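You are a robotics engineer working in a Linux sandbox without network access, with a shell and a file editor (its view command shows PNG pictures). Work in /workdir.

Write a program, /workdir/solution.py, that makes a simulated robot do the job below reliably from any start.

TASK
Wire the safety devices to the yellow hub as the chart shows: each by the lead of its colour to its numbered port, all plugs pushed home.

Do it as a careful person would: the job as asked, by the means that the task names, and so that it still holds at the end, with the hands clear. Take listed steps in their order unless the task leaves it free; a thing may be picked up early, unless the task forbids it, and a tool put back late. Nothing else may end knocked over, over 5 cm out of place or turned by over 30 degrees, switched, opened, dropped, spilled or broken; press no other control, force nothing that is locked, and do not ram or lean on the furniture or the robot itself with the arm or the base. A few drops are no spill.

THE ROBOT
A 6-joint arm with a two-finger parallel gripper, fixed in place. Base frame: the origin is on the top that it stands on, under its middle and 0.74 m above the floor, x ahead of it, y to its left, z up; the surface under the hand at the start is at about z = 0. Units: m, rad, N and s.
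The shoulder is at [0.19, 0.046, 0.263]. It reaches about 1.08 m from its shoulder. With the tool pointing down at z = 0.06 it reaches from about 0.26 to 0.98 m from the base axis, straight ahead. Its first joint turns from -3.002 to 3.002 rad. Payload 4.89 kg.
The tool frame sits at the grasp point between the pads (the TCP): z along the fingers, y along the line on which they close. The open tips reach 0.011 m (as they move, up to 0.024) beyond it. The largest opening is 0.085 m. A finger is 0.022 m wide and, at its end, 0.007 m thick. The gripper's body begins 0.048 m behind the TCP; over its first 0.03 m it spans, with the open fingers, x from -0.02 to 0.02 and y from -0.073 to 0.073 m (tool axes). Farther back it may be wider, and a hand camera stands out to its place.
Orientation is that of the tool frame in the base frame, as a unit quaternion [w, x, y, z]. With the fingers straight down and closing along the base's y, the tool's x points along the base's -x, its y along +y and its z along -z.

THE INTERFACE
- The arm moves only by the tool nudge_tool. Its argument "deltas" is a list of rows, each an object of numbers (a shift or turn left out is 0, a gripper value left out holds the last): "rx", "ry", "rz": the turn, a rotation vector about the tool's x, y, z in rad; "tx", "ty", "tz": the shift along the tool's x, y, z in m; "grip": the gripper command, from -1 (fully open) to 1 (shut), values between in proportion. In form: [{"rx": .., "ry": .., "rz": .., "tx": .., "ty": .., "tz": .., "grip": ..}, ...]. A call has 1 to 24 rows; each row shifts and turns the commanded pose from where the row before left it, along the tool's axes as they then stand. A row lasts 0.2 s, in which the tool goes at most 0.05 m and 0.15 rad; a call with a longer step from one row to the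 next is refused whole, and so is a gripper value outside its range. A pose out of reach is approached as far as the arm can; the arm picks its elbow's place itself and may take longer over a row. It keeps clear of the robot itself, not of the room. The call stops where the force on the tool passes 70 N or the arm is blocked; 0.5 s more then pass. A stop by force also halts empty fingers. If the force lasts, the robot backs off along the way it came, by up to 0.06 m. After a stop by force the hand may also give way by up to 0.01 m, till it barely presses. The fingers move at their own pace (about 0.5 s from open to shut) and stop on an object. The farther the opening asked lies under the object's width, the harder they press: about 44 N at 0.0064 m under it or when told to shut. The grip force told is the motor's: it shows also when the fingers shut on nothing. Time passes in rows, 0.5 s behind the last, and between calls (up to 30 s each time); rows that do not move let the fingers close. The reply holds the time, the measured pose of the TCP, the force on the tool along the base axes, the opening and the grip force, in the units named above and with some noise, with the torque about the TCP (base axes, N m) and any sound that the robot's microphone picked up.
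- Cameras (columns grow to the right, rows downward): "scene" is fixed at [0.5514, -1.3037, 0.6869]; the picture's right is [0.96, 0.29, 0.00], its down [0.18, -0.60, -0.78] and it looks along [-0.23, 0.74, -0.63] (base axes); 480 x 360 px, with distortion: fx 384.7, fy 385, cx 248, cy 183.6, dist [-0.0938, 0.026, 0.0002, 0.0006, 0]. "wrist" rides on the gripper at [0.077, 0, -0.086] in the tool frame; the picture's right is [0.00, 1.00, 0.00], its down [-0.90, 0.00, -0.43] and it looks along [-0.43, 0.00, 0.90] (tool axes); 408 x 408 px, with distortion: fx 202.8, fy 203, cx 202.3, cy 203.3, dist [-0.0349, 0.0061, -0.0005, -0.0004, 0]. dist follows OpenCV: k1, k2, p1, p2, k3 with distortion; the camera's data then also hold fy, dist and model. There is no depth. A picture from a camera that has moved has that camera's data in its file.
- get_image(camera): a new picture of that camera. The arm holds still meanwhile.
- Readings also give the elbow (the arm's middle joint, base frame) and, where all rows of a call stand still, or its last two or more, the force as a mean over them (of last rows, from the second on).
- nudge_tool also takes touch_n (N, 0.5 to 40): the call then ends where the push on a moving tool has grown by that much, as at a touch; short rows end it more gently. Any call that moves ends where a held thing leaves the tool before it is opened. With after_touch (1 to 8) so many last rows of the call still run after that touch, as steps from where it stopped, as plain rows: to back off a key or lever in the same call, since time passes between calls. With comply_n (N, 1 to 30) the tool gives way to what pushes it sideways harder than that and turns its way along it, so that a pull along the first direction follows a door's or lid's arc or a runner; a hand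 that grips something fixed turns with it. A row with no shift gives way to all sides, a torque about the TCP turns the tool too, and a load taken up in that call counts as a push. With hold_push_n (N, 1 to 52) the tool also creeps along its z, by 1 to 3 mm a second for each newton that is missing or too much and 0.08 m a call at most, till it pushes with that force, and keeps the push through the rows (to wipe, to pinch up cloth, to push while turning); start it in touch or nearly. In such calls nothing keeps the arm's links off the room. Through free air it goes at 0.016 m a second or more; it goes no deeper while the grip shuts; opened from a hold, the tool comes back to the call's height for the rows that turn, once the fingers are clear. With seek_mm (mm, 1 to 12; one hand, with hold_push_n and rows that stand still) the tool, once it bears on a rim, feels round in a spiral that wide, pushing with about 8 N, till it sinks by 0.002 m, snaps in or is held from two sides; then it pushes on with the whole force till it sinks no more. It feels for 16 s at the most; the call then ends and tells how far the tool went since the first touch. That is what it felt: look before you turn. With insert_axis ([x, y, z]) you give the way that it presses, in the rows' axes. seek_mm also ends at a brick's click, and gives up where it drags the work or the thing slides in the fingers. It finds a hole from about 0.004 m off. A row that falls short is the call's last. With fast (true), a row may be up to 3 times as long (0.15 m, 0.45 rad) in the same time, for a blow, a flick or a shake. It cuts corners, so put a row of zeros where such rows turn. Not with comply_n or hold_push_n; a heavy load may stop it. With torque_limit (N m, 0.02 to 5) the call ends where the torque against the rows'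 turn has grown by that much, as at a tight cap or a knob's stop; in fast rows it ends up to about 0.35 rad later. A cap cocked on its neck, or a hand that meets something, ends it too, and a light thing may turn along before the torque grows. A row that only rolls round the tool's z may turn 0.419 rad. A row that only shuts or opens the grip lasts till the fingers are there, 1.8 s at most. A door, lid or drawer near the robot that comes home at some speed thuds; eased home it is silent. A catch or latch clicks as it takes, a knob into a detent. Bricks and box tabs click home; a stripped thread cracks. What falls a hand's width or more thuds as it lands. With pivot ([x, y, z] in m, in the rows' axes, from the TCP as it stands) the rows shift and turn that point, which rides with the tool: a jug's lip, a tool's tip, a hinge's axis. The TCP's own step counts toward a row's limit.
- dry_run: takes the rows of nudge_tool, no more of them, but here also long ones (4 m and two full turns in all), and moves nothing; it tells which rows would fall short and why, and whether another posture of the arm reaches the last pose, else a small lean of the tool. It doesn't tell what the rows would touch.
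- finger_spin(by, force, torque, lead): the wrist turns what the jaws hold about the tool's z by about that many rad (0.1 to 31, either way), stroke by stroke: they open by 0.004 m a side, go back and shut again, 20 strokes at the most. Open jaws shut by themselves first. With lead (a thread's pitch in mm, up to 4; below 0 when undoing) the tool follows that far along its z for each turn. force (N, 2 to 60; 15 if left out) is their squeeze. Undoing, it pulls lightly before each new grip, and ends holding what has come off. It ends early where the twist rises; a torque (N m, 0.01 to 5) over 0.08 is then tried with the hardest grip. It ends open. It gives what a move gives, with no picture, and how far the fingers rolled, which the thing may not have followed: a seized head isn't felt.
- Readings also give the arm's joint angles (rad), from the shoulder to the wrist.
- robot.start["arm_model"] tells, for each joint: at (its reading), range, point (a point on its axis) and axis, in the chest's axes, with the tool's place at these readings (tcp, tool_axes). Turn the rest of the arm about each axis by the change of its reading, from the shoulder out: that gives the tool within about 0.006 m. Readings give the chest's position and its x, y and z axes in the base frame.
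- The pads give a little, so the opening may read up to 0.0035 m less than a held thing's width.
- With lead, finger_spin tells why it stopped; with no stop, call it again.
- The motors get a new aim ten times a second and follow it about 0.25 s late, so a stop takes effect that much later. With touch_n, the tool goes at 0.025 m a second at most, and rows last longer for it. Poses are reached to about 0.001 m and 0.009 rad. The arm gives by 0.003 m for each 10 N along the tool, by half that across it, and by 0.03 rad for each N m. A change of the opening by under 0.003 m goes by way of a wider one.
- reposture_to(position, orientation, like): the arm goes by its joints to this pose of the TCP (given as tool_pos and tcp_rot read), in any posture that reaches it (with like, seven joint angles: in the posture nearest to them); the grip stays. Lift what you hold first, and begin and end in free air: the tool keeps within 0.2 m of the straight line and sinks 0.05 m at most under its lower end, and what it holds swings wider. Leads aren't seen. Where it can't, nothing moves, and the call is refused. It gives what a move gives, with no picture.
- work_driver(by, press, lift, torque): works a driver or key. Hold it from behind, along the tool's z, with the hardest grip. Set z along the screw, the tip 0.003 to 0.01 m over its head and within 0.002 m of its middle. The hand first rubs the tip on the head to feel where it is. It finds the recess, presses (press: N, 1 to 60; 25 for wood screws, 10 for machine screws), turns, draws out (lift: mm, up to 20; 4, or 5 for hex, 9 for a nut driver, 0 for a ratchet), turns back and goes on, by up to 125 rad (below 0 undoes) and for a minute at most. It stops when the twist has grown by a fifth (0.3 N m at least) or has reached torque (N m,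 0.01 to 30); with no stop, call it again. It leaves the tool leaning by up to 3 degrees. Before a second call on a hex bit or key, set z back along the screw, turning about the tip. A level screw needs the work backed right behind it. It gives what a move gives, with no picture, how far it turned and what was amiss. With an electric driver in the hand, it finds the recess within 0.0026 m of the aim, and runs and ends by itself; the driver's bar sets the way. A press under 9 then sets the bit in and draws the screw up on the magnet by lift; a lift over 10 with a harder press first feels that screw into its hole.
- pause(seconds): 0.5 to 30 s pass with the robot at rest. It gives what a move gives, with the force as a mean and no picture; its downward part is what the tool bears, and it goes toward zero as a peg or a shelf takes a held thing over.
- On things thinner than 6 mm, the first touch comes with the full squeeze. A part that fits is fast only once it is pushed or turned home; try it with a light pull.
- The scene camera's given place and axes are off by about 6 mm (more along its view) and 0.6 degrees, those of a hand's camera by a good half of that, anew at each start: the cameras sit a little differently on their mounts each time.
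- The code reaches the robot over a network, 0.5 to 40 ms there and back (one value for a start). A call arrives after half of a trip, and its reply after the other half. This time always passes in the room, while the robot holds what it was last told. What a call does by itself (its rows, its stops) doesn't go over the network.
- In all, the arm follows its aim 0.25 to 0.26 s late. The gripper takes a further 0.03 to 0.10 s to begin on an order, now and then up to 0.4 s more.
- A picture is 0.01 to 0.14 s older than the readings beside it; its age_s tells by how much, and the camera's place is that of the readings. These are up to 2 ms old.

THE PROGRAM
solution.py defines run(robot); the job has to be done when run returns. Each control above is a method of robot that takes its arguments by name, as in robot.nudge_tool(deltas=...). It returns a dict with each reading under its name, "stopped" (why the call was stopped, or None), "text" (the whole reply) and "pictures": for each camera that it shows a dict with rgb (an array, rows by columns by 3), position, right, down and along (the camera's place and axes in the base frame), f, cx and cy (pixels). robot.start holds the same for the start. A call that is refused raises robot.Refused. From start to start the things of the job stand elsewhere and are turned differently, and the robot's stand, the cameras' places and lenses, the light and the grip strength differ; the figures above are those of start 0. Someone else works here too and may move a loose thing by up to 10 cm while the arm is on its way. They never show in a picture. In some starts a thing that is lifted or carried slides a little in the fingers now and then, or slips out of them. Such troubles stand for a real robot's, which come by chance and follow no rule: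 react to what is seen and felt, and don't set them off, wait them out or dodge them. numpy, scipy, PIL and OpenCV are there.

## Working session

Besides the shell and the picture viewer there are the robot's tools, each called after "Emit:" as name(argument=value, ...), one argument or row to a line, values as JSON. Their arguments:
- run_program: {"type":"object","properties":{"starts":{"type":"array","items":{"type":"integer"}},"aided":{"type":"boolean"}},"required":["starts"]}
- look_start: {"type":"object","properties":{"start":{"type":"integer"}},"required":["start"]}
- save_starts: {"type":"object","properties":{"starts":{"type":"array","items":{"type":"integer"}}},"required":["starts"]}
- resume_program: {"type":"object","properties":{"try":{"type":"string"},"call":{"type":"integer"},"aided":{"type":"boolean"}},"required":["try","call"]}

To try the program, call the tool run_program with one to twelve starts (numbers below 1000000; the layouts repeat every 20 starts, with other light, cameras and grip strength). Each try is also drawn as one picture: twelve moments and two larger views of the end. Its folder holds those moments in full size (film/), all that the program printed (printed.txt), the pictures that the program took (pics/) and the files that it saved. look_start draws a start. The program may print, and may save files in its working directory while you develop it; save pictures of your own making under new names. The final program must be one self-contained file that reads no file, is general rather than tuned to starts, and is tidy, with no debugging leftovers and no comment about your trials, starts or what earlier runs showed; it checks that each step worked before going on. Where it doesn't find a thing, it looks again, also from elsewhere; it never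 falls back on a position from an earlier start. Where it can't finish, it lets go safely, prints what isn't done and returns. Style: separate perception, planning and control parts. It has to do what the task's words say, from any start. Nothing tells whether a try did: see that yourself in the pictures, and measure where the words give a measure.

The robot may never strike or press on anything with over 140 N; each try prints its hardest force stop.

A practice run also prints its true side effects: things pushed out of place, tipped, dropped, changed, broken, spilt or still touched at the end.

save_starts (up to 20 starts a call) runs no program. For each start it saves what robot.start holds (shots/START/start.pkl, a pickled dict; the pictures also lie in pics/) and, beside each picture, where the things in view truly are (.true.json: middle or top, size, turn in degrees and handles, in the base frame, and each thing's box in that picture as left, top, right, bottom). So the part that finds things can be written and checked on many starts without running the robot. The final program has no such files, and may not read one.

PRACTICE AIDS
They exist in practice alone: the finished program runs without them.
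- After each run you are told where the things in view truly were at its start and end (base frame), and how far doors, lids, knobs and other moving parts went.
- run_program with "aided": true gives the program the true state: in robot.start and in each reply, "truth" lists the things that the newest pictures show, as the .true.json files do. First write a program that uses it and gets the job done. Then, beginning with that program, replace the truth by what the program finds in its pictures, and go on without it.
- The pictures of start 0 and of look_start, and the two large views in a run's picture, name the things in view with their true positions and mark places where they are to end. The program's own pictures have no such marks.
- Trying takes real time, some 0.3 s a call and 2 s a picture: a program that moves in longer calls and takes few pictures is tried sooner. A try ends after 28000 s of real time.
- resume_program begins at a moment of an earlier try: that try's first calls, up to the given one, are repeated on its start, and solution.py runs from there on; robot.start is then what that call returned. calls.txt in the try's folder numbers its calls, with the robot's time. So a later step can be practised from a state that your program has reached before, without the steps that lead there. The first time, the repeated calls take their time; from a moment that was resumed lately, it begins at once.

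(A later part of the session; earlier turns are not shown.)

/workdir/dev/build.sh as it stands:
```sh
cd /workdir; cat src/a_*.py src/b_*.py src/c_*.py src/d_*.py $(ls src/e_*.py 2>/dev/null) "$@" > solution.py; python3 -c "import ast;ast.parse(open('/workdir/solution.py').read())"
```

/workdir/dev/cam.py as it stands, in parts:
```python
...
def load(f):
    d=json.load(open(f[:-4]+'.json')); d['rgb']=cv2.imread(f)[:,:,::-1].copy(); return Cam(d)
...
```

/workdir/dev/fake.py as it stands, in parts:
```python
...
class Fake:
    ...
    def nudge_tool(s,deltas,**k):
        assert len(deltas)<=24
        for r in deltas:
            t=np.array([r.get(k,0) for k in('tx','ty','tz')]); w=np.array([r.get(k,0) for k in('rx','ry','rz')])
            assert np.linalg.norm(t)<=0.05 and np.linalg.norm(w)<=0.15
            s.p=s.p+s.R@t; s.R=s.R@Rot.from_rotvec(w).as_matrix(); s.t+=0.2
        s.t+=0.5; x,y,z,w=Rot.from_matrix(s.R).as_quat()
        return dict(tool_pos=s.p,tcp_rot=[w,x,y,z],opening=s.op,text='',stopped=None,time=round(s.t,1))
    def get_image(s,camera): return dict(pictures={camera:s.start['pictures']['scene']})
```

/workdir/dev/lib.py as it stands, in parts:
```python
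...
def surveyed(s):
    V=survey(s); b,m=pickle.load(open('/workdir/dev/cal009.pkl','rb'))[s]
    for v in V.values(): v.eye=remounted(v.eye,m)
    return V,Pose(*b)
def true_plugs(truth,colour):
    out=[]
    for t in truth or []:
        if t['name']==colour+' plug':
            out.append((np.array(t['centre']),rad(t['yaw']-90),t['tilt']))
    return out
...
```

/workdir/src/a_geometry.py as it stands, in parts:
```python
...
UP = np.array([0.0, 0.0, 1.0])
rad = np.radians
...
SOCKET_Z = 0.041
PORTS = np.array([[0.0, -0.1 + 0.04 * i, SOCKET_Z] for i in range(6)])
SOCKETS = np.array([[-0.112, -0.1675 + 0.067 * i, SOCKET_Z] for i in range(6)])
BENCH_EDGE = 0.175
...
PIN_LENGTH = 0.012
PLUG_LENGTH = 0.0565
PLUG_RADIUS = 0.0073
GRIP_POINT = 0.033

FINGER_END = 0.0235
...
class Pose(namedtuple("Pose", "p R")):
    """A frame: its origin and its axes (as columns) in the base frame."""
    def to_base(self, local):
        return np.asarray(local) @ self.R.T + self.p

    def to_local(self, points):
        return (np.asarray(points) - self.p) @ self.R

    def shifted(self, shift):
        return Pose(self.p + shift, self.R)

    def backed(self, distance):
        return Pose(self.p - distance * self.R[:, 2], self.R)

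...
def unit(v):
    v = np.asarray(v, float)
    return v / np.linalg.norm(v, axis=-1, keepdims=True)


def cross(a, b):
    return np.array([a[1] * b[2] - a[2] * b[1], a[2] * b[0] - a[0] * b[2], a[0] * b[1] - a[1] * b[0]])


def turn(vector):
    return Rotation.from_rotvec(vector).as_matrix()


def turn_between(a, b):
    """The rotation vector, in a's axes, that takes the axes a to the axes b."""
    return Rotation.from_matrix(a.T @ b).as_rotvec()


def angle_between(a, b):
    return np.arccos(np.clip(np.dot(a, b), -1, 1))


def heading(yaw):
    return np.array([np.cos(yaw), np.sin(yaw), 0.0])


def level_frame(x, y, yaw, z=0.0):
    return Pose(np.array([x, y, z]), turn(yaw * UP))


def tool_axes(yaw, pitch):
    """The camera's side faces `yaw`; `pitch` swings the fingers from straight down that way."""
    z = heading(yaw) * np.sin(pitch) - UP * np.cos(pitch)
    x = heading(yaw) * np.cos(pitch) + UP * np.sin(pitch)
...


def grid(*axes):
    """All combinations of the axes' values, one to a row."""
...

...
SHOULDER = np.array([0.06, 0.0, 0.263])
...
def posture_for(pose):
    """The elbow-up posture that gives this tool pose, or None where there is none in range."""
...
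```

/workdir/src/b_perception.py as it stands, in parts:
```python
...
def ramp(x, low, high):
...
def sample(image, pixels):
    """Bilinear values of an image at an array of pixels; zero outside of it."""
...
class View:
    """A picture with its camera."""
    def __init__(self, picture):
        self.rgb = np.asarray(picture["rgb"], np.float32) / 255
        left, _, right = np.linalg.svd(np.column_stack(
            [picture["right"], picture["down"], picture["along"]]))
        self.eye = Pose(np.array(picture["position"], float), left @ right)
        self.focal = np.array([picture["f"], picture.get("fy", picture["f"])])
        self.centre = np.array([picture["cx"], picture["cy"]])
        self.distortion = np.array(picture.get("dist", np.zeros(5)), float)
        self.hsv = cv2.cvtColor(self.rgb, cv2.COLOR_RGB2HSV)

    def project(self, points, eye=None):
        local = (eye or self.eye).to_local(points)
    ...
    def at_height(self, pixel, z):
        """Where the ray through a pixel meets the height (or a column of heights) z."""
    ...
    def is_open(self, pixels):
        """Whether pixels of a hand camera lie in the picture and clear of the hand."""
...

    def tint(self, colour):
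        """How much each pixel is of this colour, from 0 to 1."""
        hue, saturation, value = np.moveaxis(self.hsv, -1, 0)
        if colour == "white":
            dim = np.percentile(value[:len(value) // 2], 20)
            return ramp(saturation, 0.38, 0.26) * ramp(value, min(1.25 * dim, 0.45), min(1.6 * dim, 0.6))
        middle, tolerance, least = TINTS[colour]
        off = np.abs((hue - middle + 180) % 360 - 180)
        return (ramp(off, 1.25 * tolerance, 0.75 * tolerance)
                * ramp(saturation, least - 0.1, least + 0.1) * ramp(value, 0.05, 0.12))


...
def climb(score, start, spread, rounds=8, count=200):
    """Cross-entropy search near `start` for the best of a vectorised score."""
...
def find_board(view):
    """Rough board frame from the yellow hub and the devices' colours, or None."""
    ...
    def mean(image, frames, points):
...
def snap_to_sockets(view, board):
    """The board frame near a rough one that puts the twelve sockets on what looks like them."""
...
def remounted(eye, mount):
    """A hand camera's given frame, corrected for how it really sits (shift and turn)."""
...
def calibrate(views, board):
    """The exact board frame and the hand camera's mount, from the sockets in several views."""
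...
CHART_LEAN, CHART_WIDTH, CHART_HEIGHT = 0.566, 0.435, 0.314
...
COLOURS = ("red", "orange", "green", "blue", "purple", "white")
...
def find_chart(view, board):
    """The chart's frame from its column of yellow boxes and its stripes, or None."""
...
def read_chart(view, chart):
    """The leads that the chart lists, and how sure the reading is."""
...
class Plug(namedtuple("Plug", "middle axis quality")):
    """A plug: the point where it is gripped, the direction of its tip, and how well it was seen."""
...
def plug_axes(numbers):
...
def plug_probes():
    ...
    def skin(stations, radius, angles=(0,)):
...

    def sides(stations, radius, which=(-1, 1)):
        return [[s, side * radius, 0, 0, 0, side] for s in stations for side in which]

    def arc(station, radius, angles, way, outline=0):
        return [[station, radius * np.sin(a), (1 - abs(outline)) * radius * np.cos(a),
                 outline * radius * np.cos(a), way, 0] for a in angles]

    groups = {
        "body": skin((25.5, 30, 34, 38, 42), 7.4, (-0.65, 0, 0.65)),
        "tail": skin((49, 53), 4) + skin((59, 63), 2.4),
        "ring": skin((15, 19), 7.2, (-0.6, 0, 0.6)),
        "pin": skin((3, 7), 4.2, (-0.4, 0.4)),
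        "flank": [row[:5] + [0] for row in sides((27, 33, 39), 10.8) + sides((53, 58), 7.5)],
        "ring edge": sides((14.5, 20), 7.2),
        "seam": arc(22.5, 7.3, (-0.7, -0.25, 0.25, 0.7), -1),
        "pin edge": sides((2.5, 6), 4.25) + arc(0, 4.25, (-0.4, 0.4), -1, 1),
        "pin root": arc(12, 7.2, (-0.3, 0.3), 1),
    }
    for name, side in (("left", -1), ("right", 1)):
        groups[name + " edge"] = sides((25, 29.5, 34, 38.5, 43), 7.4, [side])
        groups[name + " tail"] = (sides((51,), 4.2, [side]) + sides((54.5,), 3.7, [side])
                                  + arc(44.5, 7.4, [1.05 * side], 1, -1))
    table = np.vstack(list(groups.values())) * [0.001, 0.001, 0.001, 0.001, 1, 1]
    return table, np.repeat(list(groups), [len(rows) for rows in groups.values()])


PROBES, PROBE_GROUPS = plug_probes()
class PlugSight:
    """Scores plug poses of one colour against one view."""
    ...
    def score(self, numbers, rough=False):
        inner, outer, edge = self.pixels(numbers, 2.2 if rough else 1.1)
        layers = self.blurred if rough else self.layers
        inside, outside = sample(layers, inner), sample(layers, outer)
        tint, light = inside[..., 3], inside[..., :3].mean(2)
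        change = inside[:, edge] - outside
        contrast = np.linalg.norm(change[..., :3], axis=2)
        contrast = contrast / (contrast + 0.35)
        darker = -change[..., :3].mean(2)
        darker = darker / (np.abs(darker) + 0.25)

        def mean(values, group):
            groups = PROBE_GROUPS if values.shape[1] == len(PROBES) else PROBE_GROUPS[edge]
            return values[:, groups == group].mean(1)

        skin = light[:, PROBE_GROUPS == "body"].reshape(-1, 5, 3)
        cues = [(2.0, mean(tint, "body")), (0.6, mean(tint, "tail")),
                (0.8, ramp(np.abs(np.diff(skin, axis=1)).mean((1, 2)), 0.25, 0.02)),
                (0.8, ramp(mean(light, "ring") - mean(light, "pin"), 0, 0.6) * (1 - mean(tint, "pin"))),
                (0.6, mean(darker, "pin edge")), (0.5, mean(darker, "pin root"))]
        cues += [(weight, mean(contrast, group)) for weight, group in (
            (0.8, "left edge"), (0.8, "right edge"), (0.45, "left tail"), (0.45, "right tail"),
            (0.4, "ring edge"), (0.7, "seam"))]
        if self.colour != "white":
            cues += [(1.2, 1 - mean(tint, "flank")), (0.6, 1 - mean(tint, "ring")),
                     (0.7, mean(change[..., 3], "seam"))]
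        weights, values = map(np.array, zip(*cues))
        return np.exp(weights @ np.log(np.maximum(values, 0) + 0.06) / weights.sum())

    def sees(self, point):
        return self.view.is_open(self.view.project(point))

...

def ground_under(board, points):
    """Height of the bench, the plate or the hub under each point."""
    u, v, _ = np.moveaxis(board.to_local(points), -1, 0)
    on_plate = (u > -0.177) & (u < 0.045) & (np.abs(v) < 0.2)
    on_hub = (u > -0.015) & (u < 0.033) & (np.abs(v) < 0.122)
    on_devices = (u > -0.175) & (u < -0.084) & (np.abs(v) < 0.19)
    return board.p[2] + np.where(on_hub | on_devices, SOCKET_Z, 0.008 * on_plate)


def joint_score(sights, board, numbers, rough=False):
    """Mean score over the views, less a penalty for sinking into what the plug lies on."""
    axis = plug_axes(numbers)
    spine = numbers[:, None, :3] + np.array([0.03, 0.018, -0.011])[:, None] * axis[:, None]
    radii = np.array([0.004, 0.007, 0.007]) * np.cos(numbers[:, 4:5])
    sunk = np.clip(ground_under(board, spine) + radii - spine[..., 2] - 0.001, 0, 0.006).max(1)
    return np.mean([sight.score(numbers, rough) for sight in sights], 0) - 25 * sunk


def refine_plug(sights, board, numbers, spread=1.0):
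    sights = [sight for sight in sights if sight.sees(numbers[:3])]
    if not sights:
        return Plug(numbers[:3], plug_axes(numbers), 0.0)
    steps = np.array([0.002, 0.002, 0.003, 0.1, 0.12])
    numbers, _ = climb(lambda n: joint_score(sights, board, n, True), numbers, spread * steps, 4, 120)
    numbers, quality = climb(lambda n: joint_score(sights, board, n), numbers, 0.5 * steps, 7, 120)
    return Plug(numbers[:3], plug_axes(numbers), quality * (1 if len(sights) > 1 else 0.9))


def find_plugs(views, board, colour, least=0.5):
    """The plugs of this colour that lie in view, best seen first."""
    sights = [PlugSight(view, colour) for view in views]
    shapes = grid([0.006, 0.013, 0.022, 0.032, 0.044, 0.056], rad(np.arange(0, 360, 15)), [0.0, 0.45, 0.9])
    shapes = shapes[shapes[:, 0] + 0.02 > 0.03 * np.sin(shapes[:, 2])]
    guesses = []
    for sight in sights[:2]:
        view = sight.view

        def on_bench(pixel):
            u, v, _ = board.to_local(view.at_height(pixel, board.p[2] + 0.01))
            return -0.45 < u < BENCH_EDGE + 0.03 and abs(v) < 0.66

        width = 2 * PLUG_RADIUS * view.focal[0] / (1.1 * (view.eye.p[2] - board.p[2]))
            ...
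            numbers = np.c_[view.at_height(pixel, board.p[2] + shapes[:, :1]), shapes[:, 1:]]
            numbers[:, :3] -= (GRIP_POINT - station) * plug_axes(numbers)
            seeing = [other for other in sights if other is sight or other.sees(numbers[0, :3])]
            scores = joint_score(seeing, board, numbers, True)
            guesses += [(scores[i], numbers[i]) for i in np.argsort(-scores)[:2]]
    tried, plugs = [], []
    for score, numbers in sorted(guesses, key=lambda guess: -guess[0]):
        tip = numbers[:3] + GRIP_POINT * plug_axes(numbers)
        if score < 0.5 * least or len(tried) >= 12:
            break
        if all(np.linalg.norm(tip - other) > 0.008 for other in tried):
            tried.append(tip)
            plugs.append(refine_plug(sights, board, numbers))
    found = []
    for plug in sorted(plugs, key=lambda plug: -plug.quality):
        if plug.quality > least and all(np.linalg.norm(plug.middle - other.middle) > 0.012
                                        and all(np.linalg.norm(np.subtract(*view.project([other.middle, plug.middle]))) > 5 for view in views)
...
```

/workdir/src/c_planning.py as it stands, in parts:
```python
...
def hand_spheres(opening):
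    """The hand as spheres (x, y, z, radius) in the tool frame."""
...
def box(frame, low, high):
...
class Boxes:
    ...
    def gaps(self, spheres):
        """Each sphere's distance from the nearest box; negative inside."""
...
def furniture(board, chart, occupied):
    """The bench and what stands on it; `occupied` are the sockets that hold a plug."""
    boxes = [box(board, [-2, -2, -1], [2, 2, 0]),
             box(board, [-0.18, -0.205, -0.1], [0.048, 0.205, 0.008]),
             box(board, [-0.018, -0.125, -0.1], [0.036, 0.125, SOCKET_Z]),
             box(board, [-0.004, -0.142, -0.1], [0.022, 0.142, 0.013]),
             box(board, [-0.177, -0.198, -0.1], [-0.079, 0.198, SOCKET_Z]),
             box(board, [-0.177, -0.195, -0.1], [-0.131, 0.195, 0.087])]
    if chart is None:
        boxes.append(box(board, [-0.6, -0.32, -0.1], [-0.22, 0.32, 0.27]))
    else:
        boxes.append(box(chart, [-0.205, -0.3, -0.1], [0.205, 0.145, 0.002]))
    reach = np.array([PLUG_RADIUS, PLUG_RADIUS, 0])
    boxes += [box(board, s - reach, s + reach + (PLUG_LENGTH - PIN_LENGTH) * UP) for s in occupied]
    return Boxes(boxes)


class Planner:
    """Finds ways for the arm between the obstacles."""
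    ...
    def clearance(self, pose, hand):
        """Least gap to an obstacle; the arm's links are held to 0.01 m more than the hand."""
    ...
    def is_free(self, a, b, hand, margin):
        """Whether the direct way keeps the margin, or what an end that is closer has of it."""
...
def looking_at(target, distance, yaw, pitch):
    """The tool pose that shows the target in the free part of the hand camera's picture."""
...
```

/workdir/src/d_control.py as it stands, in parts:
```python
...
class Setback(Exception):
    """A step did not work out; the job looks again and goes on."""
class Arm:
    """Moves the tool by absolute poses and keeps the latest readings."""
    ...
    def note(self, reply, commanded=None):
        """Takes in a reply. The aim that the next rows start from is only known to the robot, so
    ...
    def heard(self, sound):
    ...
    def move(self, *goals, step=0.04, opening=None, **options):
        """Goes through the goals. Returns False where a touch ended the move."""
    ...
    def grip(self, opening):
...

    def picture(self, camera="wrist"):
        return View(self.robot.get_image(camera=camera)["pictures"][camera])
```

View /workdir/tmp/a.png

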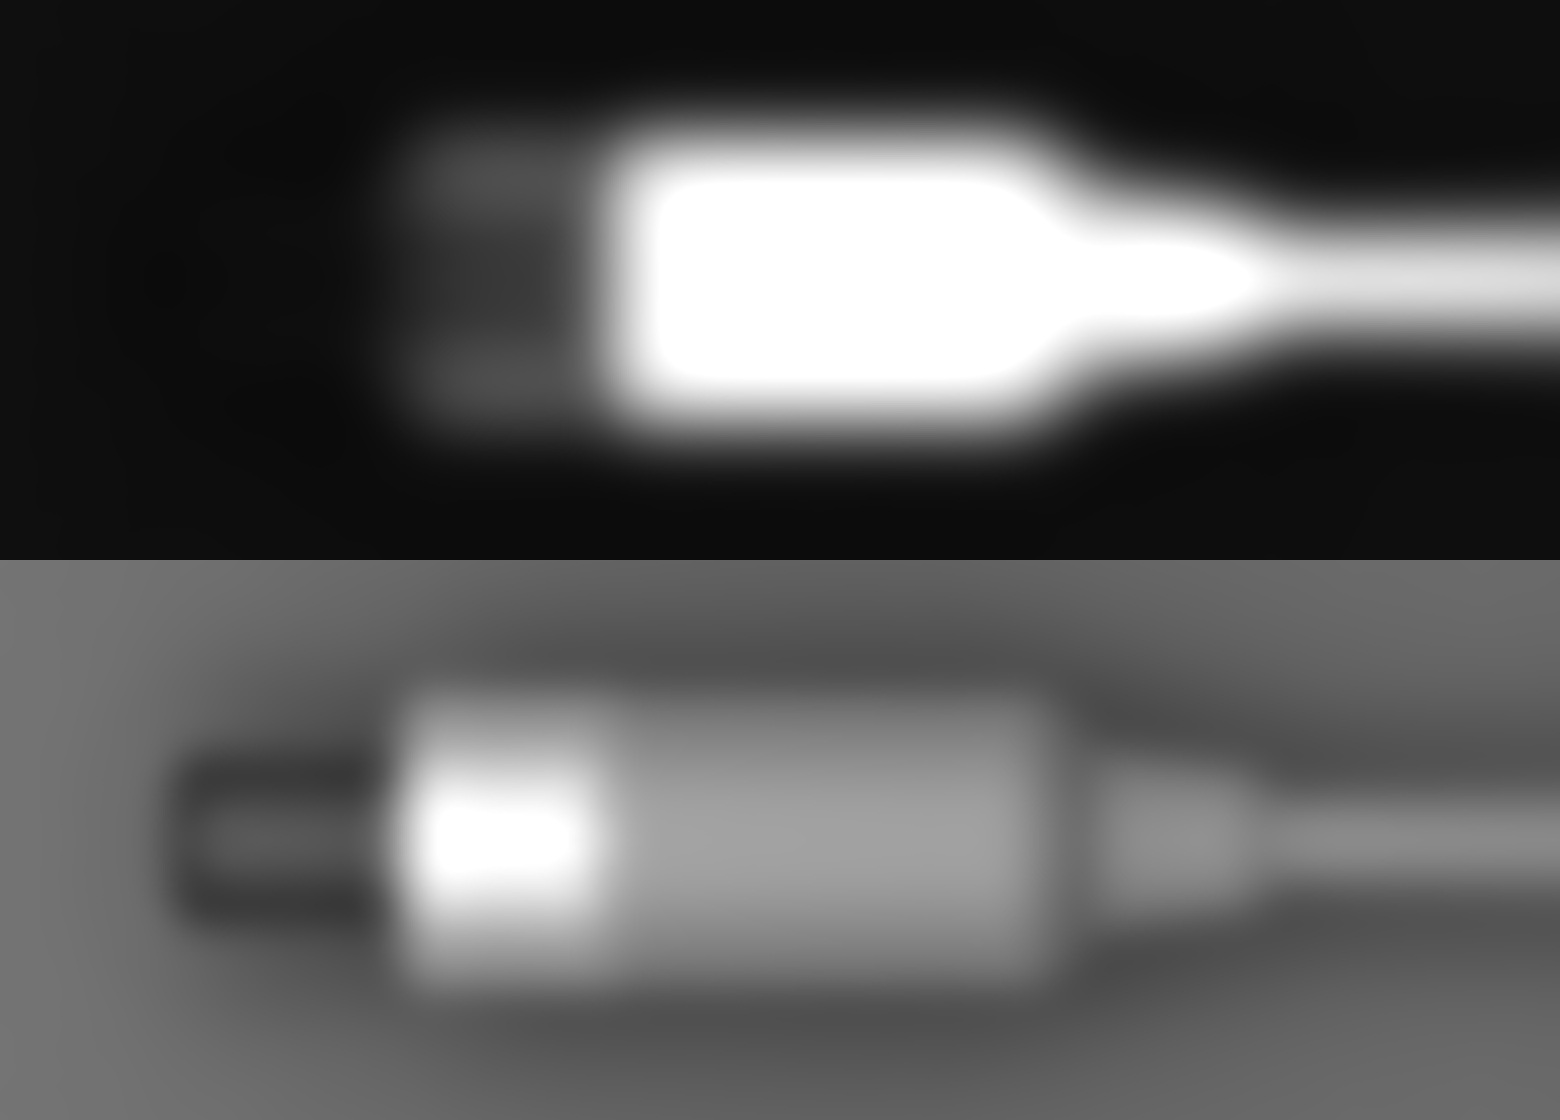

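```bash
cd /workdir; python3 - <<'E'
import re
s=open('src/a_geometry.py').read()
s=s.replace("PLUG_LENGTH = 0.0565","PLUG_LENGTH = 0.055").replace("PLUG_RADIUS = 0.0073","PLUG_RADIUS = 0.007").replace("GRIP_POINT = 0.033","GRIP_POINT = 0.032")
open('src/a_geometry.py','w').write(s)
s=open('src/b_perception.py').read()
a=s.index('    groups = {'); b=s.index('    table = np.vstack')
s=s[:a]+'''    groups = {
        "body": skin((25, 29, 33, 37, 41), 7, (-0.65, 0, 0.65)),
        "tail": skin((48, 52), 4) + skin((58, 62), 2.5),
        "ring": skin((15, 19), 7, (-0.6, 0, 0.6)),
        "pin": skin((3, 7), 4.2, (-0.6, 0.6)),
        "flank": [row[:5] + [0] for row in sides((27, 33, 39), 10.5) + sides((52, 57), 7.5)],
        "ring edge": sides((14.5, 19.5), 7),
        "seam": arc(22, 7, (-0.7, -0.25, 0.25, 0.7), -1),
        "pin edge": sides((2.5, 6), 4.25) + arc(0, 4.25, (-0.4, 0.4), -1, 1),
        "pin root": arc(12, 7, (-0.3, 0.3), 1),
    }
    for name, side in (("left", -1), ("right", 1)):
        groups[name + " edge"] = sides((24, 28.5, 33, 37.5, 42), 7, [side])
        groups[name + " tail"] = (sides((50,), 4.1, [side]) + sides((53.5,), 3.65, [side])
                                  + arc(44, 7, [1.05 * side], 1, -1))
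'''+s[b:]
a=s.index('        skin = light[:, PROBE'); b=s.index('        weights, values = map')
s=s[:a]+'''        skin = light[:, PROBE_GROUPS == "body"].reshape(-1, 5, 3)
        cues = [(2.0, mean(tint, "body")), (0.6, mean(tint, "tail")),
                (0.8, ramp(np.abs(np.diff(skin, axis=1)).mean((1, 2)), 0.25, 0.02)),
                (0.8, ramp(mean(light, "ring") - mean(light, "pin"), 0, 0.6) * (1 - mean(tint, "pin"))),
                (0.6, mean(darker, "pin edge")), (0.5, mean(darker, "pin root"))]
        cues += [(weight, mean(contrast, group)) for weight, group in (
            (0.8, "left edge"), (0.8, "right edge"), (0.45, "left tail"), (0.45, "right tail"),
            (0.4, "ring edge"), (0.7, "seam"))]
        if self.colour == "white":
            cues += [(0.8, ramp(mean(light, "body") - mean(light, "pin"), 0.3, 1.0)),
                     (0.5, np.abs(mean(darker, "left edge"))), (0.5, np.abs(mean(darker, "right edge"))),
                     (0.7, ramp(np.abs(mean(light, "body") - mean(light, "tail")), 0.5, 0.1))]
        else:
            cues += [(1.2, 1 - mean(tint, "flank")), (0.6, 1 - mean(tint, "ring")),
                     (0.7, mean(change[..., 3], "seam"))]
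'''+s[b:]
a=s.index('def ground_under'); b=s.index('def find_plugs')
s=s[:a]+'''def ground_under(board, points):
    """Height of the bench, or of the part of the board, under each point."""
    u, v, _ = np.moveaxis(board.to_local(points), -1, 0)
    plate = (u > -0.177) & (u < 0.045) & (np.abs(v) < 0.2)
    hub = (u > -0.015) & (u < 0.033) & (np.abs(v) < 0.122)
    devices = (u > -0.175) & (u < -0.083) & (np.abs(v) < 0.192)
    controls = (u > -0.175) & (u < -0.133) & (np.abs(v) < 0.192)
    return board.p[2] + np.select([controls, hub | devices, plate], [0.075, SOCKET_Z, 0.008], 0)


def joint_score(sights, board, numbers, rough=False):
    """Mean score over the views, less a penalty for sinking into what the plug lies on."""
    axis = plug_axes(numbers)
    spine = numbers[:, None, :3] + np.array([0.03, 0.018, 0, -0.011])[:, None] * axis[:, None]
    radii = np.array([0.004, 0.007, 0.007, 0.007]) * np.cos(numbers[:, 4:5])
    sunk = np.clip(ground_under(board, spine) + radii - spine[..., 2] - 0.001, 0, 0.008).max(1)
    return np.mean([sight.score(numbers, rough) for sight in sights], 0) - 30 * sunk


def refine_plug(sights, board, numbers):
    """The best fit near a guess. A plug that may as well lie flat is taken to lie flat."""
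    sights = [sight for sight in sights if sight.sees(numbers[:3])]
    if not sights:
        return Plug(numbers[:3], plug_axes(numbers), 0.0)

    def score(trials):
        return joint_score(sights, board, trials)

    steps = np.array([0.002, 0.002, 0.003, 0.1, 0.12])
    numbers, _ = climb(lambda trials: joint_score(sights, board, trials, True), numbers, steps, 4, 120)
    numbers, quality = climb(score, numbers, 0.5 * steps, 8, 120)
    lying = ground_under(board, numbers[:3]) + PLUG_RADIUS
    if abs(numbers[2] - lying) < 0.008 and abs(numbers[4]) < 0.25:
        start = sights[-1].view.at_height(sights[-1].view.project(numbers[:3]), lying)
        flat, flat_quality = climb(score, np.r_[start, numbers[3], 0], [1e-3, 1e-3, 1e-7, 0.04, 1e-7], 6, 80)
        if flat_quality > quality - 0.012:
            numbers, quality = flat, flat_quality
    return Plug(numbers[:3], plug_axes(numbers), quality * (1 if len(sights) > 1 else 0.9))


'''+s[b:]
s=s.replace("def find_plugs(views, board, colour, least=0.5):","def find_plugs(views, board, chart, colour, least=0.6):")
s=s.replace('''            u, v, _ = board.to_local(view.at_height(pixel, board.p[2] + 0.01))
            return -0.45 < u < BENCH_EDGE + 0.03 and abs(v) < 0.66
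''','''            spot = view.at_height(pixel, board.p[2] + 0.02)
            (u, v, _), (x, _, before) = board.to_local(spot), chart.to_local(spot)
            behind_chart = abs(x) < CHART_WIDTH / 2 and before < 0
            return -0.45 < u < BENCH_EDGE + 0.03 and abs(v) < 0.63 and not behind_chart
''')
s=s.replace("score < 0.5 * least or len(tried) >= 12","score < 0.6 * least or len(tried) >= 8")
s+='''

def clutter(views, board, points):
    """How far each point is taken up by a lead: all views must show one there."""
    shares = []
    for view in views:
        pixels = view.project(points)
        share = sample(view.leads(), pixels)
        on_bench = np.abs(board.to_local(points)[..., 1]) > 0.21
        share = np.where(on_bench, share.max(-1), share[..., 0])
        shares.append(np.where(view.is_open(pixels), share, np.nan))
    return np.nan_to_num(np.fmin.reduce(shares))
'''
s=s.replace('''    def tint(self, colour):
        """How much each pixel is of this colour, from 0 to 1."""
''','''    def leads(self):
        """Two layers: the colour of any coloured lead, and white."""
        return np.dstack([np.max([self.tint(colour) for colour in COLOURS[:-1]], 0), self.tint("white")])

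    def tint(self, colour):
        """How much each pixel is of this colour, from 0 to 1."""
        if colour not in self.tints:
            self.tints[colour] = self.measure_tint(colour)
        return self.tints[colour]

    def measure_tint(self, colour):
''').replace('''        self.hsv = cv2.cvtColor(self.rgb, cv2.COLOR_RGB2HSV)
''','''        self.hsv = cv2.cvtColor(self.rgb, cv2.COLOR_RGB2HSV)
        self.tints = {}
''')
open('src/b_perception.py','w').write(s)

s=open('src/c_planning.py').read()
s=s.replace('''        boxes.append(box(chart, [-0.205, -0.3, -0.1], [0.205, 0.145, 0.002]))''','''        boxes.append(box(chart, [-CHART_WIDTH / 2, -0.2, -0.12], [CHART_WIDTH / 2, CHART_HEIGHT, 0]))''')
s=s.replace('''    if chart is None:''','''    boxes += [box(level_frame(0, 0, 0), [-0.17, -0.215, 0.06], [0.155, 0.135, 0.105]),
              box(level_frame(0, 0, 0), [-0.1, -0.21, 0.1], [-0.035, -0.145, 1.2])]
    if chart is None:''')
s=s.replace("[-0.6, -0.32, -0.1], [-0.22, 0.32, 0.27]","[-0.6, -0.35, -0.1], [-0.24, 0.32, 0.27]")
s+='''

Grasp = namedtuple("Grasp", "plug pose opening cost")
HOVER = 0.075
FINGER_PRINT = grid([-0.012, -0.006, 0, 0.006, 0.012], [-0.002, 0.002, 0.006, 0.009])


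def grasp_axes(axis, slant, roll):
    """Tool axes with the camera on the cable's side; `slant` is the fingers' angle to the plug."""
    below = turn(roll * axis) @ unit(axis * axis[2] - UP)
    z, x = axis * np.cos(slant) + below * np.sin(slant), below * np.cos(slant) - axis * np.sin(slant)
    return np.column_stack([x, cross(z, x), z])


def grasps_for(plug, planner, views, for_port=True):
    """Grasps that fit among the obstacles, best first. Those for the port can go on to the hub."""
    slants = range(35, 90, 10) if for_port else range(55, 130, 10)
    grasps = []
    for slant, roll, opening, flip in itertools.product(
            slants, (0, -7, 7, -14, 14, -20, 20), (0.029, 0.022), (1,) if for_port else (1, -1)):
        axes = grasp_axes(plug.axis, rad(slant), rad(roll)) * [flip, flip, 1]
        hand = hand_spheres(opening)
        slope = np.sin(rad(slant))
        for overlap in (0.008, 0.006, 0.005, 0.004, 0.003, 0.002):
            pose = Pose(plug.middle - (FINGER_END - overlap / slope) * axes[:, 2], axes)
            if planner.obstacles.gaps(np.c_[pose.to_base(hand[:, :3]), hand[:, 3]]).min() > 0:
                break
        else:
            continue
        room = min(planner.clearance(pose.backed(back), hand) for back in (0.012, 0.04, HOVER))
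        if room < 0.002 or planner.clearance(pose, hand) < 0:
            continue
        prints = np.vstack([np.c_[FINGER_PRINT[:, 0], side * (opening / 2 + FINGER_PRINT[:, 1]),
                                  np.full(len(FINGER_PRINT), FINGER_END - 0.002)] for side in (-1, 1)])
        crowded = clutter(views, planner.board, pose.to_base(prints)).mean()
        cost = (abs(slant - (75 if for_port else 90)) / 40 + abs(roll) / 25 + 0.3 * (opening < 0.025)
                + 250 * max(0, 0.004 - overlap) + 80 * max(0, 0.009 - room) + 6 * crowded
                + 6 * max(0, 0.85 - plug.quality) + 1.5 * max(0, 0.55 - posture_for(pose).joints[2]))
        grasps.append(Grasp(plug, pose, opening, cost))
    return sorted(grasps, key=lambda grasp: grasp.cost)


def in_hand(plug, pose):
    """The plug in the tool frame once the fingers have closed on it and centred it."""
    middle, axis = pose.to_local(plug.middle), plug.axis @ pose.R
    return Plug(middle * [1, 0, 1], unit(axis * [1, 0, 1]), plug.quality)


def upright_over(socket, held, yaw):
    """The tool pose that stands the held plug upright with its tip on the socket."""
    axes = tool_axes(yaw, np.arctan2(-held.axis[0], held.axis[2]))
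    return Pose(socket - axes @ held.tip, axes)


def around_seated(socket, yaw, pitch):
    """The tool pose with the fingers around the body of a seated plug."""
    axes = tool_axes(yaw, pitch)
    depth = np.interp(pitch, rad([10, 75]), [0.012, 0.02])
    return Pose(socket + (GRIP_POINT - PIN_LENGTH) * UP - depth * axes[:, 2], axes)
'''
open('src/c_planning.py','w').write(s)
s=open('src/d_control.py').read()
s=s.replace('''    def picture(self''','''    def press_down(self, force, seek_mm):
        """Feels for the socket under the held plug and pushes the plug into it."""
        down = (self.pose.R.T @ -UP).tolist()
        self.note(self.robot.nudge_tool(deltas=[{"tx": 0.0}] * 3, hold_push_n=force,
                                        seek_mm=seek_mm, insert_axis=down))

    def picture(self''')
open('src/d_control.py','w').write(s)
E
cat > src/e_job.py <<'E'

# ======================================================================================
# The job
# ======================================================================================

AJAR = 0.024
# Where loose plugs are looked for, in the board frame.
SEARCH_SPOTS = ([-0.03, 0, 0.02], [0.01, -0.3, 0], [0.01, 0.34, 0], [-0.16, -0.42, 0], [0.02, 0.5, 0])


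class Job:
    """Knows what is plugged in where, and works through the steps that are left."""

    def __init__(self, robot):
        self.arm = Arm(robot)
        self.board = self.chart = None
        self.mount = np.zeros(6)
        self.leads = []
        self.in_port, self.in_device = set(), set()
        self.last_seen = {}
        self.held = None

    # ---- Moving and looking

    @property
    def back(self):
        return self.board.yaw + np.pi

    def port(self, lead):
        return self.board.to_base(PORTS[lead.port])

    def socket(self, lead):
        return self.board.to_base(SOCKETS[lead.device])

    def planner(self, without=None):
        """A planner that knows the seated plugs, but for that in the port of `without`."""
        occupied = [PORTS[lead.port] for lead in self.in_port if lead != without]
        occupied += [SOCKETS[lead.device] for lead in self.in_device]
        return Planner(self.board, furniture(self.board, self.chart, occupied))

    def travel(self, goal, *then, opening=None, step=0.04):
        hand = hand_spheres(max(self.arm.opening, opening or 0))
        way = self.planner().way(self.arm.aim, goal, hand)
        if way is None:
            raise Setback("no free way for the arm")
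        self.arm.move(*way, *then, opening=opening, step=step)

    def view(self):
        view = self.arm.picture()
        view.eye = remounted(view.eye, self.mount)
        return view

    def view_from(self, pose):
        self.travel(pose)
        return self.view()

    def views_of(self, target, distance, yaw):
        """Two views of the target, side by side, from a place that the arm can get to."""
        planner, hand = self.planner(), hand_spheres(self.arm.opening)
        options = grid([0.15, 0.4, 0.65, 0.9, -0.15], [0, 0.5, -0.5, 1.0, -1.0, 1.6, -1.6], [0, 0.05])
        for pitch, swing, more in sorted(options, key=lambda o: abs(o[0] - 0.15) + 0.5 * abs(o[1]) + 4 * o[2]):
            middle = looking_at(target, distance + more, yaw + swing, pitch)
            pair = [middle.shifted(side * 0.055 * middle.R[:, 1]) for side in (-1, 1)]
            if all(planner.clearance(pose, hand) > 0.02 for pose in pair):
                pair.sort(key=lambda pose: np.linalg.norm(pose.p - self.arm.pose.p))
                return [self.view_from(pose) for pose in pair]
        raise Setback("no place to look from")

    # ---- Getting to know the bench

    def survey(self):
        arm = self.arm
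        arm.move(arm.pose.shifted(max(0, 0.36 - arm.pose.p[2]) * UP), opening=AJAR)
        self.board = find_board(arm.picture("scene"))
        self.measure_board()
        self.read_leads()
        for spot in SEARCH_SPOTS[1:3]:
            views = self.views_of(self.board.to_base(spot), 0.4, self.back)
            for lead in self.leads:
                if lead not in self.last_seen:
                    self.loose_plugs(lead, views)

    def measure_board(self):
        self.mount = np.zeros(6)
        views = [self.view_from(looking_at(self.board.to_base([-0.09, 0, 0.04]), 0.36, self.back, 0.55))]
        self.board = snap_to_sockets(views[0], find_board(views[0]) or self.board)
        for distance, swing, pitch in ((0.25, 0.7, 0.55), (0.25, 0, 1.05), (0.25, -0.7, 0.55), (0.24, 0, 0.05)):
            target = self.board.to_base([-0.04, 0, 0.04])
            views.append(self.view_from(looking_at(target, distance, self.back + swing, pitch)))
        self.board, self.mount, agreement = calibrate(views, self.board)
        log("board", self.board.p, np.degrees(self.board.yaw), self.mount, agreement)
        if agreement < 0.5:
            raise Setback("the sockets were not seen well enough")

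    def read_leads(self):
        view = self.view_from(looking_at(self.board.to_base([-0.3, 0, 0.11]), 0.38, self.back, 0.95))
        self.chart = find_chart(view, self.board)
        self.leads, margin = read_chart(view, self.chart)
        log("chart", self.board.to_local(self.chart.p), self.leads, margin)

    # ---- Finding and picking up a plug

    def loose_plugs(self, lead, views):
        """The lead's plugs in these views that are in no socket."""
        seats = self.board.to_base(np.vstack([PORTS, SOCKETS]) + (GRIP_POINT - PIN_LENGTH) * UP)
        plugs = [plug for plug in find_plugs(views, self.board, self.chart, lead.colour)
                 if plug.axis[2] > -0.85 or np.linalg.norm(seats - plug.middle, axis=1).min() > 0.015]
        plugs = plugs[:2 - (lead in self.in_device) - (lead in self.in_port)]
        plugs = [plug for plug in plugs if plug.quality > plugs[0].quality - 0.12]
        log_plugs(self, lead, views, plugs)
        if plugs:
            self.last_seen[lead] = np.mean([plug.middle for plug in plugs], 0)
        return plugs

    def locate(self, lead):
        """Looks where the lead was last seen, then elsewhere. Returns its loose plugs and the views."""
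        spots = [self.board.to_base(spot) for spot in SEARCH_SPOTS]
        looks = [(self.last_seen[lead], 0.3)] if lead in self.last_seen else []
        for target, distance in looks + [(spot, 0.36) for spot in spots]:
            try:
                views = self.views_of(target, distance, self.back)
            except Setback:
                continue
            plugs = self.loose_plugs(lead, views)
            if plugs and plugs[0].quality > 0.7:
                return plugs, views
        raise Setback(f"no loose {lead.colour} plug was found")

    def best_grasp(self, plugs, views, for_port):
        planner = self.planner()
        grasps = [grasp for plug in plugs for grasp in grasps_for(plug, planner, views, for_port)[:1]]
        return min(grasps, key=lambda grasp: grasp.cost, default=None)

    def pick(self, lead, grasp, views, for_port):
        """Takes a last look from just above the plug, then grips it."""
        arm = self.arm
        self.travel(grasp.pose.backed(HOVER), opening=grasp.opening)
        views = views + [self.view()]
        sights = [PlugSight(view, lead.colour) for view in views]
        plug = refine_plug(sights, self.board, grasp.plug.numbers)
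        last = sights[-1].score(plug.numbers[None])[0]
        log_plugs(self, lead, views, [plug], last)
        if last < 0.55:
            raise Setback(f"the {lead.colour} plug is no longer where it was seen")
        grasps = [other for other in grasps_for(plug, self.planner(), views, for_port)
                  if np.linalg.norm(turn_between(other.pose.R, grasp.pose.R)) < 0.35]
        if not grasps:
            raise Setback(f"no room to grip the {lead.colour} plug")
        grasp = grasps[0]
        arm.move(grasp.pose.backed(0.02), step=0.025, opening=grasp.opening)
        arm.move(grasp.pose, step=0.008)
        log("at grasp", np.round(arm.pose.to_local(plug.middle), 4), arm.reply["wrist_force"], grasp.cost, grasp.opening)
        arm.grip(0)
        self.held = in_hand(plug, arm.pose)
        log("held", self.held, np.degrees(np.arccos(self.held.axis[2])), arm.opening)
        if not self.is_holding():
            self.let_go()
            raise Setback(f"the grip on the {lead.colour} plug failed")

    def is_holding(self):
        return 0.0115 < self.arm.opening < 0.0165

    def let_go(self):
        self.held = None
        self.arm.grip(AJAR)
        self.arm.move(self.arm.aim.backed(0.05), step=0.02)

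    def lift(self, height):
        """Takes the held plug up as near to this height as the arm gets."""
        planner, hand, start = self.planner(), hand_spheres(self.arm.opening), self.arm.aim.backed(0.03)
        radius = np.hypot(*(start.p - SHOULDER)[:2])
        outward = unit((start.p - SHOULDER) * [1, 1, 0]) * np.sign(0.6 - radius)
        for part, shift in itertools.product((1, 0.75, 0.5, 0.25), (0, 0.05, 0.1, 0.16)):
            top = start.shifted(part * max(height - start.p[2], 0) * UP + shift * outward)
            if planner.clearance(top, hand) > 0.01 and planner.is_free(start, top, hand, 0.01):
                return self.arm.move(start, top, step=0.03)
        return self.arm.move(start, step=0.02)

    def bring_within_reach(self, lead, plugs, views):
        """Shifts a plug that cannot be gripped for the hub to where it can."""
        grasp = self.best_grasp(plugs, views, False)
        if grasp is None:
            raise Setback(f"the {lead.colour} plug cannot be gripped where it lies")
        self.pick(lead, grasp, views, False)
        raise Setback("not written")

    # ---- Plugging in

    def push_home(self, pose):
        """Inserts the held plug; `pose` has its tip on the socket."""
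        arm = self.arm
        arm.move(pose.shifted(0.007 * UP), step=0.015)
        log_held(self)
        arm.sounds.clear()
        arm.press_down(20, 4)
        went = self.board.R.T @ (arm.pose.p - pose.p)
        log("pushed", np.round(went * 1000, 1), arm.sounds, arm.opening, arm.reply["time"])
        return self.is_holding() and -went[2] > 0.006 and arm.heard("snap")

    def plug_into_port(self, lead):
        """Finds a loose plug of the lead and puts it into the lead's port."""
        arm = self.arm
        plugs, views = self.locate(lead)
        grasp = self.best_grasp(plugs, views, True)
        if grasp is None:
            return self.bring_within_reach(lead, plugs, views)
        self.pick(lead, grasp, views, True)
        self.lift(0.14 if lead in self.in_device else 0.3)
        pose = upright_over(self.port(lead), self.held, self.back)
        self.travel(pose.shifted(0.06 * UP), step=0.03)
        log_held(self)
        if not self.is_holding():
            self.let_go()
            raise Setback(f"the {lead.colour} plug slipped out of the fingers")
        if not self.push_home(pose):
            arm.move(pose.shifted(0.03 * UP), step=0.015)
            self.let_go()
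            raise Setback(f"the {lead.colour} plug did not go into its port")
        self.in_port.add(lead)
        self.held = None
        arm.grip(AJAR)
        if lead in self.in_device:
            arm.move(arm.aim.backed(0.05), step=0.025)

    def move_to_device(self, lead):
        """Takes the plug in the port from above and moves it to the device. The fingers are around it."""
        arm, port = self.arm, self.port(lead)
        pitch = np.arccos(-arm.pose.R[2, 2])
        arm.move(*[around_seated(port, self.back, p) for p in np.linspace(pitch, rad(10), 5)[1:]], step=0.02)
        arm.grip(0)
        self.held = in_hand(Plug(port + (GRIP_POINT - PIN_LENGTH) * UP, -UP, 1.0), arm.pose)
        arm.sounds.clear()
        arm.move(arm.aim.shifted(0.016 * UP), step=0.005)
        self.in_port.discard(lead)
        log("pulled", arm.sounds, arm.opening)
        pose = upright_over(self.socket(lead), self.held, self.back)
        arm.move(arm.aim.shifted(0.085 * UP), pose.shifted(0.08 * UP), pose.shifted(0.05 * UP), step=0.03)
        if not self.push_home(pose):
            arm.move(pose.shifted(0.06 * UP), step=0.015)
            self.let_go()
            raise Setback(f"the {lead.colour} plug did not go into its device")
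        self.in_device.add(lead)
        self.held = None
        arm.grip(AJAR)
        arm.move(arm.aim.backed(0.05), arm.aim.backed(0.09).shifted(0.05 * self.board.R[:, 0]), step=0.025)
        side = np.sign(self.board.to_local(self.last_seen[lead])[1])
        self.last_seen[lead] = self.board.to_base([-0.03, SOCKETS[lead.device][1] + 0.13 * side, 0.02])

    # ---- The whole

    def crossing(self, lead):
        """How far the lead has to cross the board. Those that cross farthest go first."""
        side = np.sign(self.board.to_local(self.last_seen.get(lead, self.board.p))[1])
        return -side * SOCKETS[lead.device][1]

    def work(self):
        self.survey()
        for lead in sorted(self.leads, key=self.crossing, reverse=True):
            for _ in range(4):
                try:
                    log("==", lead, self.arm.reply["time"])
                    self.plug_into_port(lead)
                    if lead in self.in_device:
                        break
                    self.move_to_device(lead)
                except Setback as setback:
                    log("SETBACK", setback)
                    if self.held is not None:
                        self.let_go()
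        self.view_from(looking_at(self.board.to_base([-0.05, 0, 0.06]), 0.3, self.back, 0.9))
        print("done", len(self.in_port), len(self.in_device))


def run(robot):
    Job(robot).work()
E
cat > dev/tail_log.py <<'E'

import pickle as _pk, time as _tm
np.set_printoptions(precision=4,suppress=True,linewidth=250,legacy='1.25')
_f=open('log.txt','a'); _S={'n':0,'truth':None,'arm':None}
def log(*a):
    arm=_S['arm']
    print('%6.1f p%d'%(arm.reply['time'] if arm else 0,_S['n']),*a,file=_f,flush=True)
def _picture(self,camera='wrist'):
    o=self.robot.get_image(camera=camera); _S['n']+=1; _S['truth']=o.get('truth'); _S['arm']=self
    _pk.dump(dict(pic=o['pictures'][camera],truth=o.get('truth'),tool=tuple(self.pose),time=self.reply['time'],opening=self.opening),open('v%03d.pkl'%_S['n'],'wb'))
    v=View(o['pictures'][camera]); v.n=_S['n']; return v
Arm.picture=_picture
_note=Arm.note
def _note2(self,reply,commanded=None):
    _S['arm']=self
    r=_note(self,reply,commanded)
    h=[l for l in reply['text'].splitlines() if l.startswith('heard')]
    if h or (reply['stopped'] and 'sank' not in reply['stopped']) or np.linalg.norm(reply['wrist_force'])>6 and not reply['stopped']: log('   *',h,(reply['stopped'] or '')[:70],reply['wrist_force'])
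    return r
Arm.note=_note2
def _tp(colour):
    return [t for t in _S['truth'] or [] if t['name']==colour+' plug']
def log_plugs(job,lead,views,plugs,last=None):
    _pk.dump((tuple(job.board),tuple(job.chart),job.mount),open('cal.pk','wb'))
    s=''
    for p in plugs:
        c=p.tip-0.0275*p.axis; T=[t for t in _tp(lead.colour) if np.linalg.norm(t['centre']-c)<0.02]
        s+=' | %s yaw %.0f sl %.0f q %.2f'%(job.board.to_local(p.middle).round(3),np.degrees((p.numbers[3]-job.board.yaw+np.pi)%(2*np.pi)-np.pi),np.degrees(p.numbers[4]),p.quality)
        for t in T[:1]: s+=' err %s %.0f tsl %d'%(((c-t['centre'])*1000).round(1),(np.degrees(p.numbers[3])-t['yaw']+90+180)%360-180,90-t['tilt'])
    if not plugs and _tp(lead.colour): s+=' truth '+str([(job.board.to_local(t['centre']).round(3),t['tilt']) for t in _tp(lead.colour)])
    log('see',lead.colour,[v.n for v in views],s,'' if last is None else 'last %.2f'%last)
def log_held(job):
    v=job.view(); a=job.arm; h=job.held; c=a.pose.to_base(h.tip-0.0275*h.axis)
    T=[t for t in _S['truth'] or [] if 'plug' in t['name'] and np.linalg.norm(t['centre']-c)<0.015]
    log('inhand',v.n,h.middle,h.axis,[(t['name'],(job.board.R.T@(t['centre']-c)*1000).round(1),t['tilt']) for t in T],a.opening)
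E
sh dev/build.sh dev/tail_log.py
cat > tmp/t.py <<'E'
exec(open('/workdir/dev/lib.py').read())
for s in range(20):
    st=pickle.load(open(f'shots/{s}/start.pkl','rb'))
    T=json.load(open(f'shots/{s}/pics/000_scene.true.json'))['things']
    if s<12: V,b=surveyed(s); ch=find_chart(V['chart'],b); vs=[V['over']]
    else: b=find_board(View(st['pictures']['scene'])); ch=None
    pl=Planner(b,furniture(b,ch,[])); line=''; t=time.time()
    for c in ('red','blue','white','green','orange'):
        P=[Plug(np.r_[(x[0]-0.0045*heading(x[1]))[:2],b.p[2]+0.007],heading(x[1]),0.9) for x in true_plugs(T,c)]
        G=sorted([g for p in P for g in grasps_for(p,pl,vs[:1] if 0 else [V['chart']])[:1]],key=lambda g:g.cost); tag=''
        if not G: G=sorted([g for p in P for g in grasps_for(p,pl,[V['chart']],False)[:1]],key=lambda g:g.cost); tag='RELOC'
        line+=f' {c[:2]} '+(tag+'%.1f a%d r%d'%(G[0].cost,round(np.degrees(angle_between(G[0].pose.R[:,2],G[0].plug.axis))),np.degrees(np.arcsin(G[0].pose.R[2,1])).round()) if G else 'NONE' if P else '-')
    print(s,line,round(time.time()-t,1))
E
python3 tmp/t.py
```

```text
0  re 0.8 a85 r-7 bl 0.0 a75 r0 wh 0.0 a75 r0 gr 0.0 a75 r0 or 0.2 a85 r0 1.1
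1  re 0.4 a85 r0 bl 0.0 a75 r0 wh 0.1 a75 r0 gr 0.0 a75 r0 or 0.8 a85 r7 0.9
2  re 0.8 a75 r-7 bl 0.0 a75 r0 wh 0.6 a85 r0 gr 0.0 a75 r0 or RELOC0.4 a105 r0 1.3
3  re 0.0 a75 r0 bl 0.0 a75 r0 wh 0.3 a75 r0 gr 0.0 a75 r0 or 0.2 a85 r0 1.0
4  re 0.0 a75 r0 bl 0.0 a75 r0 wh 0.0 a75 r0 gr 1.1 a85 r7 or 0.0 a75 r0 1.0
5  re 0.0 a75 r0 bl 0.0 a75 r0 wh 0.0 a75 r0 gr 0.0 a75 r0 or 0.2 a85 r0 1.1
6  re 0.8 a65 r0 bl 0.0 a75 r0 wh 0.0 a75 r0 gr 0.0 a75 r0 or NONE 1.3
7  re 0.8 a85 r-7 bl 0.0 a75 r0 wh 1.1 a75 r0 gr 0.0 a75 r0 or 0.2 a85 r0 0.9
8  re 0.0 a75 r0 bl 0.0 a75 r0 wh 0.0 a75 r0 gr 0.0 a75 r0 or RELOC0.4 a105 r0 1.4
9  re 0.8 a85 r-7 bl 0.0 a75 r0 wh 0.0 a75 r0 gr 0.8 a85 r0 or 0.2 a85 r0 0.9
10  re NONE bl 0.0 a75 r0 wh 0.1 a75 r0 gr 0.0 a75 r0 or 0.2 a85 r0 1.3
11  re 0.0 a75 r0 bl 0.0 a75 r0 wh 0.0 a75 r0 gr 0.0 a75 r0 or 0.2 a85 r0 1.2
12  re NONE bl RELOC6.4 a105 r0 wh 0.0 a75 r0 gr 0.0 a75 r0 or 0.2 a85 r0 1.9
13  re NONE bl 0.2 a85 r0 wh 0.0 a75 r0 gr RELOC0.4 a105 r0 or 0.0 a75 r0 1.9
14  re 0.8 a75 r-7 bl 0.0 a75 r0 wh RELOC0.1 a95 r0 gr RELOC2.5 a115 r0 or RELOC0.4 a105 r0 2.3
15  re 6.0 a75 r0 bl RELOC6.3 a105 r0 wh 6.2 a85 r0 gr 0.0 a75 r0 or 0.2 a85 r0 1.6
16  re NONE bl 5.8 a75 r0 wh 6.8 a85 r7 gr 1.7 a75 r0 or 0.0 a75 r0 1.5
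17  re RELOC1.2 a105 r-7 bl 0.0 a75 r0 wh 1.3 a85 r-7 gr 0.2 a85 r0 or 0.8 a85 r7 1.5
18  re NONE bl RELOC6.4 a105 r0 wh 1.2 a75 r0 gr RELOC4.1 a115 r0 or RELOC2.3 a115 r0 2.6
19  re NONE bl RELOC6.1 a95 r0 wh 0.0 a75 r0 gr 0.0 a75 r0 or 0.2 a85 r0 2.0
```

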